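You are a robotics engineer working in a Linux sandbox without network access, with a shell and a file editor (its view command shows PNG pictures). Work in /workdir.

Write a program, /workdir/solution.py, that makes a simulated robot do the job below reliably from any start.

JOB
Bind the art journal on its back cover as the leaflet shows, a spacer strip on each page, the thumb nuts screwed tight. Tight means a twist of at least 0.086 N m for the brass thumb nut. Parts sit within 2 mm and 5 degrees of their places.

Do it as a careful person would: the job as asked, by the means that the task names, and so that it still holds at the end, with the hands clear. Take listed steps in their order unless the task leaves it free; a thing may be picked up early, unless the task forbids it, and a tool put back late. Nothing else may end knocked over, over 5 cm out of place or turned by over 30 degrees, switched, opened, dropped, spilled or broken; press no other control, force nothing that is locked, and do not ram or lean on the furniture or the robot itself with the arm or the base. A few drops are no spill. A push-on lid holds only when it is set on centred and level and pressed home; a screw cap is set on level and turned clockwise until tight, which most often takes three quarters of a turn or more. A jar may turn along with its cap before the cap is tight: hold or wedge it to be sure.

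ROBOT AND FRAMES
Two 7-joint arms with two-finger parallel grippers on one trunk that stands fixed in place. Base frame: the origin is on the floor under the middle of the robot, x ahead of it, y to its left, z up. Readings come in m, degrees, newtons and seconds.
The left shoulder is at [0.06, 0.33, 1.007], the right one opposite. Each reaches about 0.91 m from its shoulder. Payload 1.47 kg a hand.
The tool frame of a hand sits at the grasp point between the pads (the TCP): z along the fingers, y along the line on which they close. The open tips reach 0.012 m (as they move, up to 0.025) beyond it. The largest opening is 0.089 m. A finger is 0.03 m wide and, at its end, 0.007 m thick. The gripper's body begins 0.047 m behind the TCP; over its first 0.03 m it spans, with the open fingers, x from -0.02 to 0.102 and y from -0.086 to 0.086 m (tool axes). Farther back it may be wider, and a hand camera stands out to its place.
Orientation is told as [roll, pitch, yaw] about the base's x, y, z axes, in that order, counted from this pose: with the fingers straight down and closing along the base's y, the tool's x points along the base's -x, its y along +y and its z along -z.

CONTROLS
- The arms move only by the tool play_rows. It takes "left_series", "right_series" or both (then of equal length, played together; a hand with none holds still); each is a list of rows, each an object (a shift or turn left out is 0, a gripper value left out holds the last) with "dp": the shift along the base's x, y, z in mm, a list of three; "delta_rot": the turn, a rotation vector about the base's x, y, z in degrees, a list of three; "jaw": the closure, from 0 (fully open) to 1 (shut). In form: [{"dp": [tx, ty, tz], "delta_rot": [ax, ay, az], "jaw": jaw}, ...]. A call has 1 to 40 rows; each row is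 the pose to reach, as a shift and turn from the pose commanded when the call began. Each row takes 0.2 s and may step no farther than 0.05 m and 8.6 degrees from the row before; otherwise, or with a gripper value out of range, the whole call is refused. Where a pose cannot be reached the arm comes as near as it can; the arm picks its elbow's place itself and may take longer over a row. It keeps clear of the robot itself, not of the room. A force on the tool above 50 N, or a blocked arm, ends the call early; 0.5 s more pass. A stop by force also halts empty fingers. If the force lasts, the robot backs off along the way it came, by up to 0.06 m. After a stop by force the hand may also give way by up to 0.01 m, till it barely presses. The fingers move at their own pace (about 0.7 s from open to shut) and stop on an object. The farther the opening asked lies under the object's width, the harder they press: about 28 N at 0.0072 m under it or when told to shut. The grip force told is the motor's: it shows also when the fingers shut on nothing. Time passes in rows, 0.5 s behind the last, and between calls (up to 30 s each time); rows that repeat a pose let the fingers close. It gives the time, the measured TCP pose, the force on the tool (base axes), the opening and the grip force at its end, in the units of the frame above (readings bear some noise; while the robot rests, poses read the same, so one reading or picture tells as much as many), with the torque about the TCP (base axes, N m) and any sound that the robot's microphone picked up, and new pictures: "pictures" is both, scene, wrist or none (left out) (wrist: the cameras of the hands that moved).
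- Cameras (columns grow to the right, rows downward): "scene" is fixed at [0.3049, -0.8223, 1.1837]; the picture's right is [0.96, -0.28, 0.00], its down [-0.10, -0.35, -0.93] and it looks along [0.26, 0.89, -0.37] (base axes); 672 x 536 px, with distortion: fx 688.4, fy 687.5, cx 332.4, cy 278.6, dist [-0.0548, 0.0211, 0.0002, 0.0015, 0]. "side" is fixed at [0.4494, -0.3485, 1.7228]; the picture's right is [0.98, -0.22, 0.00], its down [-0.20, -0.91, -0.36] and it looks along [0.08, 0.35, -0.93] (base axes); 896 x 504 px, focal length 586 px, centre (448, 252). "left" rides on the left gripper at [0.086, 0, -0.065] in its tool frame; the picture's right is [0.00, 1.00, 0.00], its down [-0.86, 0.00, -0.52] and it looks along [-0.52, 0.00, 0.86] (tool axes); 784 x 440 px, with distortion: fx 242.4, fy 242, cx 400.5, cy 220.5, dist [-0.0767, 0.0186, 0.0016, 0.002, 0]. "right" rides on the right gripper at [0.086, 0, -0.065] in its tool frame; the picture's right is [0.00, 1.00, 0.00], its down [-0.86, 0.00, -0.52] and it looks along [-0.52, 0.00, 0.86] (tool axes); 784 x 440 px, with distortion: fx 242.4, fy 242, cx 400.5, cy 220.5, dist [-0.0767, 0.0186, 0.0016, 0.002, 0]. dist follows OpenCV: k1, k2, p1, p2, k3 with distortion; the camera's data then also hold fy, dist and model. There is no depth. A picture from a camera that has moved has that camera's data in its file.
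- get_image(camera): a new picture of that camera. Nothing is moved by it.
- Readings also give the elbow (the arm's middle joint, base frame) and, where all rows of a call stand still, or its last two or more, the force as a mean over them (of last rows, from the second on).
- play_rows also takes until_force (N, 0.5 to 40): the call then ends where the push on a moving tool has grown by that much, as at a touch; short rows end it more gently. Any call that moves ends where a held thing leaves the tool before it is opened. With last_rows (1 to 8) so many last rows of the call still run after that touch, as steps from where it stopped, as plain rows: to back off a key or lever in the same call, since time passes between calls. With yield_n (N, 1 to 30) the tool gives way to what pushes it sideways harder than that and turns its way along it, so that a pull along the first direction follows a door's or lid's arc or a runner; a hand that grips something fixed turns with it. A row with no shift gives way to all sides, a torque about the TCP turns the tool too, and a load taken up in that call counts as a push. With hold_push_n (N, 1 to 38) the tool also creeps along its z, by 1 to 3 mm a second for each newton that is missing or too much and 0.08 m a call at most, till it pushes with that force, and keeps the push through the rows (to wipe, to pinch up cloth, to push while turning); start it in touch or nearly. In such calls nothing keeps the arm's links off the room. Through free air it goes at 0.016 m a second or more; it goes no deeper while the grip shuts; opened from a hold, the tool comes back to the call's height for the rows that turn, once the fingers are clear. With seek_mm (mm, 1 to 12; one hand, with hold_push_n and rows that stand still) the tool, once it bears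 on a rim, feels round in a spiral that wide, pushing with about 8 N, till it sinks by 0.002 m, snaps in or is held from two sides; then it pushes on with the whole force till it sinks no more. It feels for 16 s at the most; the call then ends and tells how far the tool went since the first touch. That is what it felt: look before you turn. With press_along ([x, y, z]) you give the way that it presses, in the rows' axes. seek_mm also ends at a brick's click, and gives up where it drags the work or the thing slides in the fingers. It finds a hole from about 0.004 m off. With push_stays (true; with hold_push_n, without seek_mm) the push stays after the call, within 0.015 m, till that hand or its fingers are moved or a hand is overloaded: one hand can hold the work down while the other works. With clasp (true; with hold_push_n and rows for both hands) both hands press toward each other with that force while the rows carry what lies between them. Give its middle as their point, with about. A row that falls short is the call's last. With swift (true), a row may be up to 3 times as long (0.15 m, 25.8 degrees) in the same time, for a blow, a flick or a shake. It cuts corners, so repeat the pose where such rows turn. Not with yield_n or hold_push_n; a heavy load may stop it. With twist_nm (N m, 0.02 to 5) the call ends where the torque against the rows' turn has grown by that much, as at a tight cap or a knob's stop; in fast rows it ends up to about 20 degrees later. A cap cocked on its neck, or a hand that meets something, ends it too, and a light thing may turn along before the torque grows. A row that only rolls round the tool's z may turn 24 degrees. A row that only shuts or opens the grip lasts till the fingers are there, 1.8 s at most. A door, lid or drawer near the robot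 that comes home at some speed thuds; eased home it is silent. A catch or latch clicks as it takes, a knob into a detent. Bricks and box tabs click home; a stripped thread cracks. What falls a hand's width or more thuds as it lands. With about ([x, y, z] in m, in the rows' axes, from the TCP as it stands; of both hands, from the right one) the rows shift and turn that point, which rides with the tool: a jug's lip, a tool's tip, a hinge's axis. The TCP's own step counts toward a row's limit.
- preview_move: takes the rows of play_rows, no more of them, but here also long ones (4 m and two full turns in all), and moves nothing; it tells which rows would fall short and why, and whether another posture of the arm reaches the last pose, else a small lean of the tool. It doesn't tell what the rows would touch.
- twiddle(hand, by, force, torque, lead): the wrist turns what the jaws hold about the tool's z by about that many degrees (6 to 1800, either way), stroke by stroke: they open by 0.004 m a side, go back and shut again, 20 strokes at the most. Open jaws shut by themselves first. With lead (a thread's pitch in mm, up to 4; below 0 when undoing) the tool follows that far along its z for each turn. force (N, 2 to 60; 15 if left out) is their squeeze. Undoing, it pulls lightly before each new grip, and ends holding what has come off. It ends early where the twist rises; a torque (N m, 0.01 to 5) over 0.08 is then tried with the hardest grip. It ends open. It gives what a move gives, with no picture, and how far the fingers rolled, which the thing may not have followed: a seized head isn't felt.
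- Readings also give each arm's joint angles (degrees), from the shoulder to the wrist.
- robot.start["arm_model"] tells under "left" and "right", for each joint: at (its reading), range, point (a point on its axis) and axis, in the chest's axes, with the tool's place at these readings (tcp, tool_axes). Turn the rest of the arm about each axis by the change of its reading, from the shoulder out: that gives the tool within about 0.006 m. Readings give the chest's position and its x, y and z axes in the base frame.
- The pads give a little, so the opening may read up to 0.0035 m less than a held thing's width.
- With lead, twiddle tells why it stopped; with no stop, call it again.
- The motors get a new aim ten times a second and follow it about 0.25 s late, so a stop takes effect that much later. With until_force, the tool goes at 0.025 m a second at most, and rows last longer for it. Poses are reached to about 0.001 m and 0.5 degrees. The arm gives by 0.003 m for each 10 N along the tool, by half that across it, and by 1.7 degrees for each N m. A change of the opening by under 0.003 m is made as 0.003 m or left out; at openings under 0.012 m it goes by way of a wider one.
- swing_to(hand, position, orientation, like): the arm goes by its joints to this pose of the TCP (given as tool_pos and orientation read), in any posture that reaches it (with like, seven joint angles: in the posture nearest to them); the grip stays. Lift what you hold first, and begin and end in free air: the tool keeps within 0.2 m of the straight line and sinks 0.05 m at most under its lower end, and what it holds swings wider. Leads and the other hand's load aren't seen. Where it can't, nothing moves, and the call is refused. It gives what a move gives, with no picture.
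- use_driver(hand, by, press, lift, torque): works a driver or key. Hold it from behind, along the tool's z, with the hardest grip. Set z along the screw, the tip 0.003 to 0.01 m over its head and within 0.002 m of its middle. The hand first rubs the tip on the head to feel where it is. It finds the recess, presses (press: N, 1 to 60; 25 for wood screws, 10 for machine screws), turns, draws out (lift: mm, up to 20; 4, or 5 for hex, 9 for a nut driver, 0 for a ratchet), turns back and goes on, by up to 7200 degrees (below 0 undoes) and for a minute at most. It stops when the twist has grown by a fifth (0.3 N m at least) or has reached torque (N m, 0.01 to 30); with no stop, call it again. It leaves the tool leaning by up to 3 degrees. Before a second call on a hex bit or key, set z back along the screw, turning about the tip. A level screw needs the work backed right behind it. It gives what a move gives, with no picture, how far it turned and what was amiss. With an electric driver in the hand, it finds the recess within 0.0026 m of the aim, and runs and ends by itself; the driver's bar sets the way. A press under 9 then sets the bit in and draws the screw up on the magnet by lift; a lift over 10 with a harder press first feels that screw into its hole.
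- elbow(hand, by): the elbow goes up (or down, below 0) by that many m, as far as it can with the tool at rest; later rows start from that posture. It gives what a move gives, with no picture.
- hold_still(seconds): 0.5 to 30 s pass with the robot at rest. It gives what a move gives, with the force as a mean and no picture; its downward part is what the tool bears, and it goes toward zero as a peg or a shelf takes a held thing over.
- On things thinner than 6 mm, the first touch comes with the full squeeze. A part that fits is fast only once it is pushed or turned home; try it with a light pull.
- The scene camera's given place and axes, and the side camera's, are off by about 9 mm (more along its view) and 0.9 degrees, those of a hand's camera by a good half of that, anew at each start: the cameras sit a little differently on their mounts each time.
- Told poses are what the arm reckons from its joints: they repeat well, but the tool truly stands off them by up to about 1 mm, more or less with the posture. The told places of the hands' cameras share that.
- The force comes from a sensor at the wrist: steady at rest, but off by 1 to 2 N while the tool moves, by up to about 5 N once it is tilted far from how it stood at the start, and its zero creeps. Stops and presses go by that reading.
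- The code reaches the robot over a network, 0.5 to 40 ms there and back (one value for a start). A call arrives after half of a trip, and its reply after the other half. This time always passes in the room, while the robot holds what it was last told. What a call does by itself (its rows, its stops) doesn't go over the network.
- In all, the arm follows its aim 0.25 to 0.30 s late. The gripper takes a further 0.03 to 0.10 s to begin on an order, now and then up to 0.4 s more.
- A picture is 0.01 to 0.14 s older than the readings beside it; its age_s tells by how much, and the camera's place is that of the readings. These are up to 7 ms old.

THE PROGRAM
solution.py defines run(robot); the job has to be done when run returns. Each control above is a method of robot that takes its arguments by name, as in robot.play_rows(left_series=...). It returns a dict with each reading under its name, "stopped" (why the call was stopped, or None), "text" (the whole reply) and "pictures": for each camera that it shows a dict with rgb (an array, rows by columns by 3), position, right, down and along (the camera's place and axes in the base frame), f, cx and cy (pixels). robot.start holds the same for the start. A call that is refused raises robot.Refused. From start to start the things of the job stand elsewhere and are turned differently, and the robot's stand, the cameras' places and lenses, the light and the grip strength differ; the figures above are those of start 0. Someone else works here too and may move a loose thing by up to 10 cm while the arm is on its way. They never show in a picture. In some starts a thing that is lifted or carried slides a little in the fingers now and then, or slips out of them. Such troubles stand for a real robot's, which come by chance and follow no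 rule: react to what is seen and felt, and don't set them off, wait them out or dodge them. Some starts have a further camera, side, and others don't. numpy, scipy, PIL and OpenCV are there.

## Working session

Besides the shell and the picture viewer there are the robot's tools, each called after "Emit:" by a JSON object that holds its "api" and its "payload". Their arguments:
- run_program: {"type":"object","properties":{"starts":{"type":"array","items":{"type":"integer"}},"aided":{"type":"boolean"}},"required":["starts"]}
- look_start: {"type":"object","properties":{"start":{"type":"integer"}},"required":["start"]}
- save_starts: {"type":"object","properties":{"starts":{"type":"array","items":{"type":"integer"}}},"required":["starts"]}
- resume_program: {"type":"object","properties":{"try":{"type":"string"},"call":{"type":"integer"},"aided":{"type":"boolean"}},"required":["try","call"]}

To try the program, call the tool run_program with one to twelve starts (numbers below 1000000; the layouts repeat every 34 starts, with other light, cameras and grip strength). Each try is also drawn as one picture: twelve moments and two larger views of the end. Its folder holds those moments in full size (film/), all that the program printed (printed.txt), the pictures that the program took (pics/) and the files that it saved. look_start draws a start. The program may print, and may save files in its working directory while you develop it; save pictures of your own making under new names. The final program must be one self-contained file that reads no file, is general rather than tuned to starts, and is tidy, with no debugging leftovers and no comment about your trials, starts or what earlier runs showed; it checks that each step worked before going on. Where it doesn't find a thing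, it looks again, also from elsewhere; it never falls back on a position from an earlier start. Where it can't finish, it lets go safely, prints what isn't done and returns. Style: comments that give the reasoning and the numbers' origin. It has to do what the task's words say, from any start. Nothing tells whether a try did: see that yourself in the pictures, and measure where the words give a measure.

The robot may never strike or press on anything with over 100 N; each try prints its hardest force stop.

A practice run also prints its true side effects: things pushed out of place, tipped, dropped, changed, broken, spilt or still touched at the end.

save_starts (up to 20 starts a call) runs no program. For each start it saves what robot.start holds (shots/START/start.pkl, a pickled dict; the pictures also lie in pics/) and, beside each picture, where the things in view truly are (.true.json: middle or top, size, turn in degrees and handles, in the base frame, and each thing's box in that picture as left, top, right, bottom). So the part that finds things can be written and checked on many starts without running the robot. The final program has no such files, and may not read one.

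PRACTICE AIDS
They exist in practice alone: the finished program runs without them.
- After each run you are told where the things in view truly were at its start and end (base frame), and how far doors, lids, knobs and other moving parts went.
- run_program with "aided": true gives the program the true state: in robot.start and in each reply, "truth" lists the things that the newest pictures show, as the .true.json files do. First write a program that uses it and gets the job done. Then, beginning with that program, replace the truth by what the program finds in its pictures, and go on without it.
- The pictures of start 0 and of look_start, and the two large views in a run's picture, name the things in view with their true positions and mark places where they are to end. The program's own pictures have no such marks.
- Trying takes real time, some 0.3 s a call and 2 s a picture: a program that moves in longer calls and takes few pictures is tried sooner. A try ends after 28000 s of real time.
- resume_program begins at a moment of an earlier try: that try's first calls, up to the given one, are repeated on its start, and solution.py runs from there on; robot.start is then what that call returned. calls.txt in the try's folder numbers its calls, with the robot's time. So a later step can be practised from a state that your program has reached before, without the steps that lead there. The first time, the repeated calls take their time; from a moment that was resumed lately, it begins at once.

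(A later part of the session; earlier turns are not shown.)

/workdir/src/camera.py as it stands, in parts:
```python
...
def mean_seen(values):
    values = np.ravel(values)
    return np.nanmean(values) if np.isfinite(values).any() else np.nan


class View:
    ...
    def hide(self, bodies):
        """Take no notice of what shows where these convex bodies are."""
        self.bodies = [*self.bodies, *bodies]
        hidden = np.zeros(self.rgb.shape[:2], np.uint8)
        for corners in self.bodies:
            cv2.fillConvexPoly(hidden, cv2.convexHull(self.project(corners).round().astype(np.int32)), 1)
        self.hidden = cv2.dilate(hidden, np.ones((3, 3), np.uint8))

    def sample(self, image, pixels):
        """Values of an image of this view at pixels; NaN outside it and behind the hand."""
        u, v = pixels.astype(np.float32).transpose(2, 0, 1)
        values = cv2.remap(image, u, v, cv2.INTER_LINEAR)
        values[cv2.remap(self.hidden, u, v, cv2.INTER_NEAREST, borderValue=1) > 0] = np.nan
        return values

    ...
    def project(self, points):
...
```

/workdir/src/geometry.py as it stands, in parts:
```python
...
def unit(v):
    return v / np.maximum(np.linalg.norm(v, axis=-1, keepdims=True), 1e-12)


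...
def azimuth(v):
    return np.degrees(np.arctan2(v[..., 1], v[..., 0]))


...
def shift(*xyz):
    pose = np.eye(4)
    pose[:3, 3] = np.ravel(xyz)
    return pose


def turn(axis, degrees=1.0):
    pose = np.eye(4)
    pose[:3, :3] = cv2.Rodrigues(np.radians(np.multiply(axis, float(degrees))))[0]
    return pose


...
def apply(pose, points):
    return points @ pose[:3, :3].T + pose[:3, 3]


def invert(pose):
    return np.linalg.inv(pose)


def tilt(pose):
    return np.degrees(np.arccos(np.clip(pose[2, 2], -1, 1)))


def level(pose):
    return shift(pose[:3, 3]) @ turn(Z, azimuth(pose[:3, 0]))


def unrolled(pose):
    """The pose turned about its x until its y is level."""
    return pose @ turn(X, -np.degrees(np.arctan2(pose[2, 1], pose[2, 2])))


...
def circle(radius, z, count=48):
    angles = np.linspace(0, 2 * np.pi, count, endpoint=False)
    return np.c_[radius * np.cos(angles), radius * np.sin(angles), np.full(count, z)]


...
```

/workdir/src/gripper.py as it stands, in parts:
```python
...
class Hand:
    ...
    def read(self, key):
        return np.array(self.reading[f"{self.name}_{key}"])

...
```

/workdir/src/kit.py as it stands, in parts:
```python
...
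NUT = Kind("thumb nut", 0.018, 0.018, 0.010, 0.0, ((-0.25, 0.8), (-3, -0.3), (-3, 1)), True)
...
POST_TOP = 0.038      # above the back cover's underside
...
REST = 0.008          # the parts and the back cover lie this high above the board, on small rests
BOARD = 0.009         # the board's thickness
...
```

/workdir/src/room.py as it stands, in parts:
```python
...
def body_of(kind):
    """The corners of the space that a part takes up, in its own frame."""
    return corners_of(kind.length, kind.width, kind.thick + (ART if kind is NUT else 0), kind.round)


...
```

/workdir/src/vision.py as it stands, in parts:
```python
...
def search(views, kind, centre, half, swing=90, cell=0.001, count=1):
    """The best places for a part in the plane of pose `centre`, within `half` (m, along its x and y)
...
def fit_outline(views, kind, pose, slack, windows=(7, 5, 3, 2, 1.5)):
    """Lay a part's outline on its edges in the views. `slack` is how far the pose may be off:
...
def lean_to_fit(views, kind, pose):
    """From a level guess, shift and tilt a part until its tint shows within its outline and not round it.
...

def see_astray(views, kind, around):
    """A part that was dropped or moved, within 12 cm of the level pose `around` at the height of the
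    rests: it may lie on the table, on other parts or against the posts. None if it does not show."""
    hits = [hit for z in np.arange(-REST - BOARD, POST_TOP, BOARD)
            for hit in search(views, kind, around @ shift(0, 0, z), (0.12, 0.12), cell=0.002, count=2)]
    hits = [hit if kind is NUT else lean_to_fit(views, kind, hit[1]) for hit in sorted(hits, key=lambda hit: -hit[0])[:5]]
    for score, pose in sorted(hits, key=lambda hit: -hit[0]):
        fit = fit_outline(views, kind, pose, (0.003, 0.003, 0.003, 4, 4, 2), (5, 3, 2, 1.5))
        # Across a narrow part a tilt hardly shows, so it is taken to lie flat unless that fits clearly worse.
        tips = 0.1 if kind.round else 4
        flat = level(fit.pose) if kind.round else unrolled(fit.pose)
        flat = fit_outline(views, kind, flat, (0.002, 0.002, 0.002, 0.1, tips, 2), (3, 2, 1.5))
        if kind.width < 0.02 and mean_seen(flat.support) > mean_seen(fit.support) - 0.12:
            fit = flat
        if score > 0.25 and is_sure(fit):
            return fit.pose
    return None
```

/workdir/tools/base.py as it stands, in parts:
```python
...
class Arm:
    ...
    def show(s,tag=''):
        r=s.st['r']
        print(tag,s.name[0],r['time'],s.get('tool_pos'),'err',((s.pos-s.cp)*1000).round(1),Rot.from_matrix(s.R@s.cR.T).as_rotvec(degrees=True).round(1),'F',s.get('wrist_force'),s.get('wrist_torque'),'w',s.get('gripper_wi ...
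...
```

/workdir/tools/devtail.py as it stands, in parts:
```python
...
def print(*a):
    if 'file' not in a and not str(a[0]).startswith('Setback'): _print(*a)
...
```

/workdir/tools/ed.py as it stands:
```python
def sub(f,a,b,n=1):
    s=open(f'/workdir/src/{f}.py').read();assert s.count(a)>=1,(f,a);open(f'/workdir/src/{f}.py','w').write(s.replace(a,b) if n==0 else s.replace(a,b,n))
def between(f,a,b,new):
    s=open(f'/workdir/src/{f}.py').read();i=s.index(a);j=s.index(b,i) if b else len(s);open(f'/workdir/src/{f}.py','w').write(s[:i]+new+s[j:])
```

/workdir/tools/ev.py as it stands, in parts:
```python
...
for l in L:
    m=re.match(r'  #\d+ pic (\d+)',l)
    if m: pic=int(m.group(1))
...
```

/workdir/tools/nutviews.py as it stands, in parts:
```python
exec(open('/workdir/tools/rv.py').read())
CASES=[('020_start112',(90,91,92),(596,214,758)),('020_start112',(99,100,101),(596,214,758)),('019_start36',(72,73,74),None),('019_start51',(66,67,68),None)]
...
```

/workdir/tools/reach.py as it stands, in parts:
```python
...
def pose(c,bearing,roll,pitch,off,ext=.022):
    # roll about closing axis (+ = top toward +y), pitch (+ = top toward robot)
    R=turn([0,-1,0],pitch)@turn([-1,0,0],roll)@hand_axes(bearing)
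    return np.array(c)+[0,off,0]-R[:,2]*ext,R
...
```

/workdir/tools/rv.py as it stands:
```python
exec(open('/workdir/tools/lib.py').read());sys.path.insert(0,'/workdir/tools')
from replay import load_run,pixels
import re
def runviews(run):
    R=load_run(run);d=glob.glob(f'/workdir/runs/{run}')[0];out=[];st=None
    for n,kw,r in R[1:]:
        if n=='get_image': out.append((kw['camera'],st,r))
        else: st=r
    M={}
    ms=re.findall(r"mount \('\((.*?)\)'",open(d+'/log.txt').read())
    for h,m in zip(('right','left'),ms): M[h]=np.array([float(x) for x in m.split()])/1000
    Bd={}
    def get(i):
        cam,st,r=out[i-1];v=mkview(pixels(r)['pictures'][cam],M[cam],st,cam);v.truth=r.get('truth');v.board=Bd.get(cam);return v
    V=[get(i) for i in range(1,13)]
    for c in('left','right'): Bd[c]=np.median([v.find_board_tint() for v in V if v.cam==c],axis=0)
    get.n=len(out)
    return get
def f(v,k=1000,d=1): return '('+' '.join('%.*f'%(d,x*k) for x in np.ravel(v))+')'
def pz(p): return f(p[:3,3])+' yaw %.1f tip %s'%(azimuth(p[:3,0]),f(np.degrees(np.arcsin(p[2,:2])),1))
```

View /workdir/view/m.png

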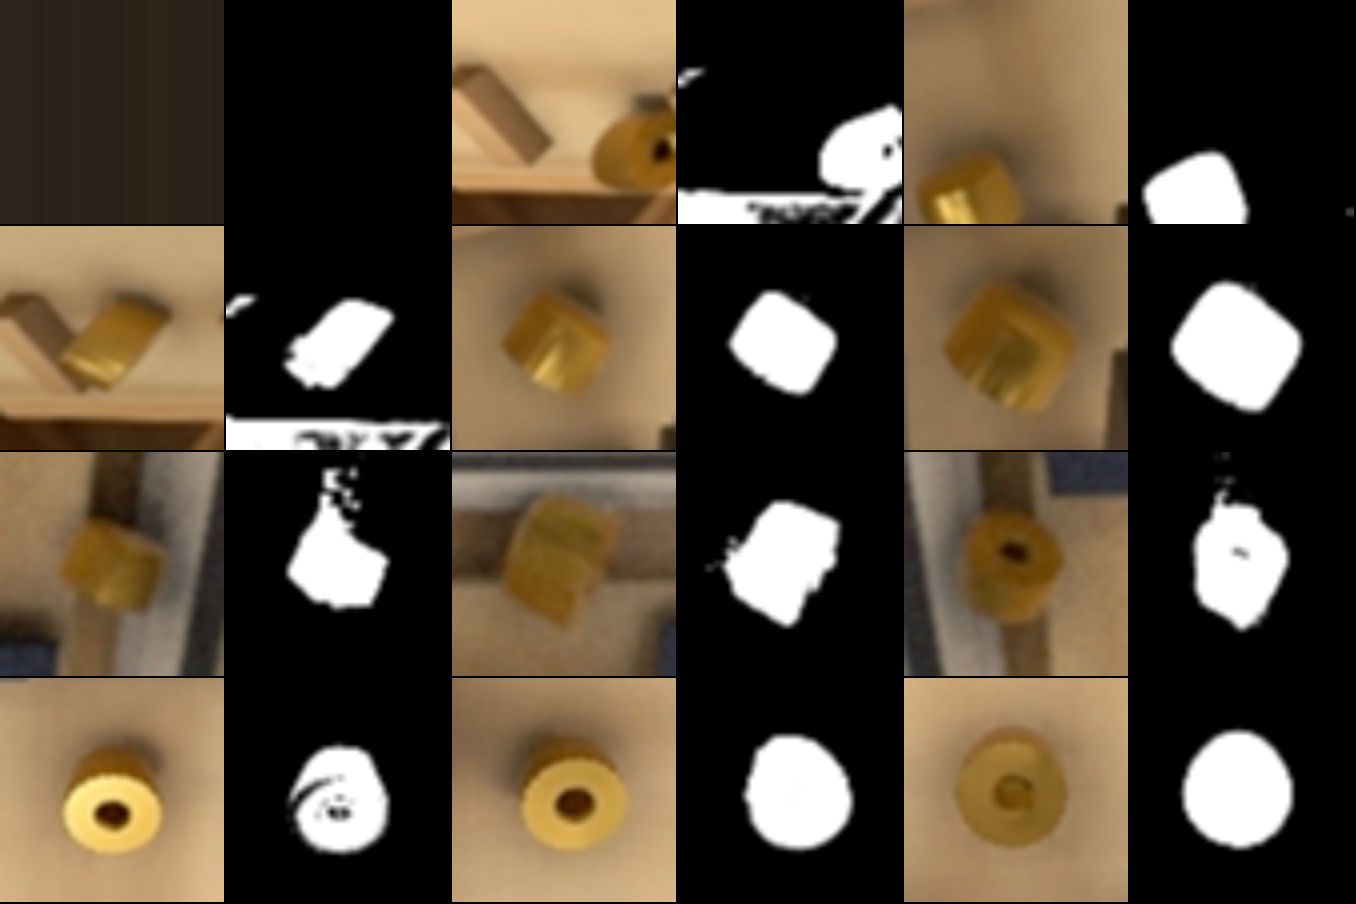

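```bash
cd /workdir; cat > /tmp/e6.py <<'EOF'
exec(open('/workdir/tools/ed.py').read())
sub('vision','''def see_astray(views, kind, around):''','''def dome_up(views, pose):
    """A nut's pose or its reverse, whichever has the bore where a dark spot shows and the dome where none does."""
    def evidence(pose):
        rings = [apply(pose, circle(radius, 0, 16)) for radius in (0.0015, 0.005)]
        dark = [1 - np.divide(*(mean_seen(view.sample(view.colour, view.project(ring)[None])) for ring in rings))
                for view in views if unit(pose[:3, 3] - view.origin) @ pose[:3, 2] > 0.3]
        return np.nan_to_num(mean_seen(dark) - 0.2)

    return max(pose, pose @ shift(0, 0, NUT.thick) @ turn(X, 180), key=evidence)


def see_astray(views, kind, around):''')
between('vision','''        fit = fit_outline(views, kind, pose, (0.003, 0.003, 0.003, 4, 4, 2), (5, 3, 2, 1.5))''','''        # Across a narrow part''','''        sideways = [pose @ shift(0, 0, kind.thick / 2) @ turn(Z, yaw) @ turn(Y, 90) @ shift(0, 0, -kind.thick / 2)
                    for yaw in range(0, 180, 15) if kind is NUT]
        fit = max((fit_outline(views, kind, guess, (0.003, 0.003, 0.003, 4, 4, 2), (5, 3, 2, 1.5)) for guess in [pose] + sideways),
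                  key=lambda fit: np.nansum(fit.support))
''')
sub('vision','''flat = level(fit.pose) if kind.round else unrolled(fit.pose)
        flat = fit_outline(views, kind, flat, (0.002, 0.002, 0.002, 0.1, tips, 2), (3, 2, 1.5))''','''flat = pose if kind is NUT else level(fit.pose) if kind.round else unrolled(fit.pose)
        flat = fit_outline(views, kind, flat, (0.002, 0.002, 0.002, 0.1, tips, 2), (5, 3, 2, 1.5)[kind is not NUT:])''')
sub('vision','''            return fit.pose
    return None''','''            return dome_up(views, fit.pose) if kind is NUT else fit.pose
    return None''')
EOF
python3 /tmp/e6.py; cat > tools/nuttest.py <<'EOF'
exec(open('/workdir/tools/rv.py').read())
_du=dome_up;EV=[]
def dome_up(views,pose):
    for p in (pose,pose@shift(0,0,NUT.thick)@turn(X,180)):
        rings=[apply(p,circle(r,0,16)) for r in (.0015,.005)]
        EV.append([round(float(1-np.divide(*(mean_seen(v.sample(v.colour,v.project(r)[None])) for r in rings))),2) for v in views if unit(p[:3,3]-v.origin)@p[:3,2]>.3])
    return _du(views,pose)
_is=is_sure;SU=[]
def is_sure(fit): SU.append(fit.support.round(2));return _is(fit)
for run in sys.argv[1:]:
    L=open(f'/workdir/runs/{run}/log.txt').read().split('\n');g=runviews(run);pics=[];n=0
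    for l in L:
        m=re.search(r'pic (\d+)',l)
        if m: pics.append(int(m.group(1)))
        if 'ASTRAY thumb' in l and n<7:
            n+=1;V=[g(i) for i in pics[-3:]];EV.clear();SU.clear();t0=time.time()
            p=see_astray(V,NUT,shift(*V[1].tool[:2,3],.757))
            print(run[:3],run[9:],pics[-3:],'None' if p is None else f(apply(p,Z*.006),d=0)+' tilt %.0f az %.0f'%(tilt(p),azimuth(p[:3,2])),SU[-1] if SU else '',EV,'|',re.sub(r'yaw.*?\)','',l[21:])[:75],'%.1fs'%(time.time()-t0),flush=True)
EOF
(python3 tools/nuttest.py 020_start112 020_start122 020_start127 > /tmp/h0.txt 2>&1 & python3 tools/nuttest.py 019_start36 019_start51 018_start36 018_start51 > /tmp/h1.txt 2>&1; wait); cat /tmp/h0.txt /tmp/h1.txt | cut -c1-200
```

```text
020 112 [102, 103, 104] (690 97 755) tilt 0 az 90 [0.84 0.9  1.   1.  ] [[], [0.13, -0.38, nan]] | (595.2 213.0 749.9)  0.6s
020 112 [108, 109, 110] (690 97 755) tilt 0 az -87 [0.9  0.81 0.95 0.64] [[], [0.1, -0.42, nan]] | None 0.6s
020 112 [123, 124, 125] (690 97 755) tilt 0 az -97 [0.84 0.93 0.95 1.  ] [[], [nan, -0.41, 0.1]] | None 0.6s
020 112 [138, 139, 140] (690 97 755) tilt 0 az 91 [0.87 0.77 0.97 0.97] [[], [nan, -0.4, 0.11]] | None 0.5s
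020 112 [153, 154, 155] (690 97 755) tilt 0 az -152 [0.87 0.89 0.99 0.94] [[], [nan, -0.41, 0.13]] | None 0.6s
020 112 [156, 157, 158] (690 97 755) tilt 0 az 102 [0.87 0.81 1.   0.99] [[], [0.13, -0.39, nan]] | None 0.6s
020 112 [171, 172, 173] (690 97 755) tilt 0 az -140 [0.84 0.87 1.   0.71] [[], [nan, -0.42, 0.13]] | (595.0 212.9 750.0)  0.6s
020 122 [84, 85, 86] (593 245 755) tilt 0 az -179 [0.7  0.91 0.58 0.37] [[], [-0.12, -0.1, -0.46]] | (593.3 245.2 749.2)  0.6s
020 122 [89, 90, 91] (635 273 755) tilt 0 az -159 [0.9  1.   0.88 0.93] [[], [0.07, 0.16, -0.1]] | (634.7 272.5 749.4)  0.6s
020 127 [98, 99, 100] (593 293 763) tilt 0 az -168 [0.95 1.   0.76 0.91] [[], [-0.49, 0.19, -0.35]] | (592.5 292.8 756.7)  0.5s
020 127 [114, 115, 116] (584 244 755) tilt 0 az -121 [0.92 1.   0.93 0.51] [[], [-0.16, -0.01, -0.59]] | (583.9 244.2 748.8)  0.6s
019 36 [50, 51, 52] (703 -46 757) tilt 0 az -159 [0.92 0.81 0.8  0.81] [[], [-0.04, -0.32, 0.13]] | (702.9 -45.6 750.8)  TRUE (703 -46) z (749 761) yaw -142.0 tilt 0 0.6s
019 36 [57, 58, 59] (748 -133 758) tilt 83 az -106 [0.54 0.47 0.69 0.67] [[0.18], []] | None 0.5s
019 36 [72, 73, 74] (749 -133 760) tilt 0 az 25 [0.36 0.71 0.52 0.51] [[], [-0.16, -0.09, -0.01]] | (748.6 -132.6 753.9)  TRUE (748 -132) z (745 768) yaw 106.0 tilt 106 0.9s
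019 36 [75, 76, 77] (609 -157 758) tilt 88 az 89 [0.66 0.51 0.52 0.09] [[], [-0.04]] | (748.5 -132.1 752.9)  TRUE (748 -132) z (745 768) yaw 106.0 tilt 106 1.7s
019 36 [78, 79, 80] (749 -132 758) tilt 0 az 176 [0.45 0.66 0.44 0.54] [[], [-0.08, -0.12, 0.04]] | (748.4 -132.3 753.1)  TRUE (748 -132) z (745 768) yaw 106.0 tilt 106 0.5s
019 36 [81, 82, 83] (748 -132 757) tilt 0 az -103 [0.58 0.65 0.25 0.48] [[], [0.08, -0.12, -0.05]] | (748.1 -132.1 753.1)  TRUE (748 -132) z (745 768) yaw 106.0 tilt 106 0.5s
019 36 [84, 85, 86] (609 -157 758) tilt 88 az 90 [0.62 0.51 0.49 0.08] [[], [-0.09]] | (748.3 -131.9 751.9)  TRUE (748 -132) z (745 768) yaw 106.0 tilt 106 1.8s
019 51 [45, 46, 47] (672 -167 756) tilt 0 az -169 [0.86 0.98 0.92 0.79] [[], [-0.44, -0.08, -0.03]] | (672.0 -166.6 749.7)  TRUE (672 -165) z (749 761) yaw -104.0 tilt 0 0.5s
019 51 [52, 53, 54] (671 -166 755) tilt 0 az 96 [0.86 1.   0.94 0.81] [[], [-0.45, -0.08, -0.05]] | (671.0 -166.0 749.3)  TRUE (671 -165) z (749 761) yaw -81.0 tilt 0 0.5s
019 51 [59, 60, 61] (679 -156 755) tilt 0 az 161 [0.86 0.84 0.86 0.93] [[], [-0.44, -0.07, -0.06]] | (678.9 -156.3 749.3)  TRUE (679 -155) z (749 761) yaw -29.0 tilt 0 0.6s
019 51 [66, 67, 68] (695 -172 755) tilt 180 az 120 [0.8  0.7  0.89 0.95] [[], [0.9, 0.83, 0.34]] | (695.3 -171.9 751.6)  TRUE (695 -171) z (749 761) yaw -2.0 tilt 180 0.5s
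018 36 [55, 56, 57] (700 28 756) tilt 0 az -152 [0.78 0.62 0.88 0.56] [[], [0.19, -0.13, 0.1]] | (699.9 28.2 750.4)  TRUE (699 28) z (749 761) yaw 108.0 tilt 0 0.6s
018 36 [62, 63, 64] (696 -67 756) tilt 0 az 1 [0.94 0.98 0.92 0.79] [[], [-0.31, 0.2, -0.03]] | (696.2 -67.2 750.3)  TRUE (696 -68) z (749 761) yaw 87.0 tilt 0 0.5s
018 36 [69, 70, 71] (707 -90 757) tilt 0 az 39 [0.8  0.91 0.7  0.84] [[], [-0.28, 0.11, -0.11]] | (707.2 -90.0 750.7)  TRUE (707 -90) z (749 761) yaw 81.0 tilt 0 0.6s
018 36 [76, 77, 78] (628 -102 756) tilt 0 az -48 [0.82 0.98 0.96 0.88] [[], [-0.36, -0.11, -0.15]] | (628.4 -102.1 750.3)  TRUE (628 -102) z (749 761) yaw 5.0 tilt 0 0.6s
```

```bash
cd /workdir; cat > /tmp/e7.py <<'EOF'
exec(open('/workdir/tools/ed.py').read())
between('vision','def see_astray(views, kind, around):',None,'''def fit_nut(views, pose):
    """A nut near this level pose. It stands on an end unless it fits well, and clearly better, on its side."""
    standing = fit_outline(views, NUT, pose, (0.003, 0.003, 0.003, 0.1, 0.1, 2))
    middle = shift(0, 0, NUT.thick / 2)
    lying = max((fit_outline(views, NUT, pose @ middle @ turn(Z, yaw) @ turn(Y, 90) @ invert(middle), (0.003, 0.003, 0.003, 15, 15, 2))
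                 for yaw in range(0, 180, 20)), key=lambda fit: np.nansum(fit.support))
    fit = lying if mean_seen(lying.support) > np.fmax(0.65, mean_seen(standing.support) + 0.12) else standing
    return fit._replace(pose=dome_up(views, fit.pose))


def fit_aslant(views, kind, pose):
    """A sheet or washer near this pose. Across a narrow one a tilt hardly shows,
    so that is taken to lie flat unless it then fits clearly worse."""
    fit = fit_outline(views, kind, pose, (0.003, 0.003, 0.003, 4, 4, 2), (5, 3, 2, 1.5))
    flat, tips = (level(fit.pose), 0.1) if kind.round else (unrolled(fit.pose), 4)
    flat = fit_outline(views, kind, flat, (0.002, 0.002, 0.002, 0.1, tips, 2), (3, 2, 1.5))
    return flat if kind.width < 0.02 and mean_seen(flat.support) > mean_seen(fit.support) - 0.12 else fit


def see_astray(views, kind, around):
    """A part that was dropped or moved, within 12 cm of the level pose `around` at the height of the
    rests: it may lie on the table, on other parts or against the posts. None if it does not show."""
    hits = [hit for z in np.arange(-REST - BOARD, POST_TOP, BOARD)
            for hit in search(views, kind, around @ shift(0, 0, z), (0.12, 0.12), cell=0.002, count=2)]
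    hits = [hit if kind is NUT else lean_to_fit(views, kind, hit[1]) for hit in sorted(hits, key=lambda hit: -hit[0])[:5]]
    for score, pose in sorted(hits, key=lambda hit: -hit[0]):
        fit = fit_nut(views, pose) if kind is NUT else fit_aslant(views, kind, pose)
        if score > 0.25 and is_sure(fit):
            return fit.pose
    return None
''')
s=open('/workdir/tools/nuttest.py').read()
s=s.replace("p=see_astray","[v.hide([apply(shift(.690,.098,.749),body_of(NUT))]) for v in V if '112' in run];FI.clear();p=see_astray").replace("SU[-1] if SU else '',EV,","['%.2f/%.2f'%(FI[i],max(FI[i+1:i+10])) for i in range(0,len(FI),10)],EV[-2:],")
s=s.replace("_is=is_sure","_fo=fit_outline;FI=[]\ndef fit_outline(*a): r=_fo(*a);FI.append(mean_seen(r.support));return r\n_is=is_sure")
open('/workdir/tools/nuttest.py','w').write(s)
EOF
python3 /tmp/e7.py;(python3 tools/nuttest.py 020_start112 020_start122 020_start127 > /tmp/h0.txt 2>&1 & python3 tools/nuttest.py 019_start36 019_start51 018_start36 018_start51 > /tmp/h1.txt 2>&1; wait); cat /tmp/h0.txt /tmp/h1.txt | cut -d'|' -f1 | cut -c1-170
```

```text
020 112 [102, 103, 104] (596 213 758) tilt 90 az 45 ['0.49/0.77'] [[0.33], [-0.02, 0.08]] 
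020 112 [108, 109, 110] (596 214 758) tilt 90 az 43 ['0.46/0.76'] [[0.35], [0.02, 0.06]] 
020 112 [123, 124, 125] (596 213 757) tilt 89 az 43 ['0.43/0.78'] [[], [0.07, -0.01]] 
020 112 [138, 139, 140] (596 213 757) tilt 88 az 44 ['0.40/0.82'] [[], [0.11, 0.02]] 
020 112 [153, 154, 155] (596 213 758) tilt 89 az 45 ['0.39/0.78'] [[0.27], [0.06, 0.0]] 
020 112 [156, 157, 158] (596 213 758) tilt 90 az 46 ['0.45/0.82'] [[0.36], [0.03, 0.07]] 
020 112 [171, 172, 173] (595 213 757) tilt 88 az 44 ['0.47/0.79'] [[], [0.07, 0.04]] 
020 122 [84, 85, 86] (593 245 755) tilt 0 az -162 ['0.63/0.60'] [[], [-0.12, -0.1, -0.46]] 
020 122 [89, 90, 91] (635 273 755) tilt 0 az -147 ['0.93/0.61'] [[], [0.07, 0.16, -0.1]] 
020 127 [98, 99, 100] (593 293 763) tilt 0 az -158 ['0.90/0.66'] [[], [-0.5, 0.19, -0.35]] 
020 127 [114, 115, 116] (584 244 755) tilt 0 az -117 ['0.85/0.66'] [[], [-0.16, -0.01, -0.59]] 
019 36 [50, 51, 52] (703 -46 757) tilt 0 az -152 ['0.83/0.59'] [[], [-0.03, -0.32, 0.13]] 
019 36 [57, 58, 59] None ['0.44/0.62', '0.52/0.64', '0.24/0.33', '0.40/0.54', '0.23/0.24'] [[], [-0.02, -0.03, 0.66]] 
019 36 [72, 73, 74] (749 -132 759) tilt 0 az 18 ['0.53/0.64'] [[], [-0.17, -0.08, -0.02]] 
019 36 [75, 76, 77] (748 -132 759) tilt 0 az 77 ['0.45/0.65', '0.51/0.65'] [[], [0.09, -0.08, -0.14]] 
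019 36 [78, 79, 80] (749 -132 758) tilt 0 az -151 ['0.53/0.60'] [[], [-0.09, -0.12, 0.05]] 
019 36 [81, 82, 83] (749 -131 758) tilt 106 az 68 ['0.48/0.61', '0.49/0.67'] [[0.55], []] 
019 36 [84, 85, 86] None ['0.46/0.64', '0.50/0.62', '0.45/0.53', '0.31/0.42', '0.20/0.34'] [[], [-0.04, 0.0, 0.69]] 
019 51 [45, 46, 47] (672 -167 756) tilt 0 az -169 ['0.90/0.73'] [[], [-0.44, -0.08, -0.03]] 
019 51 [52, 53, 54] (671 -166 755) tilt 0 az 118 ['0.92/0.76'] [[], [-0.45, -0.08, -0.06]] 
019 51 [59, 60, 61] (679 -156 755) tilt 0 az 155 ['0.87/0.72'] [[], [-0.44, -0.07, -0.06]] 
019 51 [66, 67, 68] (695 -172 756) tilt 180 az 97 ['0.82/0.65'] [[], [0.9, 0.83, 0.34]] 
018 36 [55, 56, 57] (700 28 757) tilt 0 az -154 ['0.69/0.67'] [[], [0.19, -0.13, 0.1]] 
018 36 [62, 63, 64] (696 -67 756) tilt 0 az 6 ['0.87/0.67'] [[], [-0.31, 0.2, -0.02]] 
018 36 [69, 70, 71] (707 -90 757) tilt 0 az 48 ['0.83/0.61'] [[], [-0.28, 0.11, -0.1]] 
018 36 [76, 77, 78] (628 -102 756) tilt 0 az -52 ['0.90/0.79'] [[], [-0.36, -0.12, -0.15]] 
```

```bash
cd /workdir; ls; wc -l src/*
```

```text
pics
runs
shots
solution.py
src
src_v1
src_v2
src_v3
src_v4
src_v5
start0
tools
view
  137 src/camera.py
   77 src/geometry.py
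  196 src/gripper.py
   20 src/head.py
  529 src/job.py
   34 src/kit.py
  253 src/plan.py
   88 src/room.py
   79 src/survey.py
  277 src/vision.py
 1690 total
```

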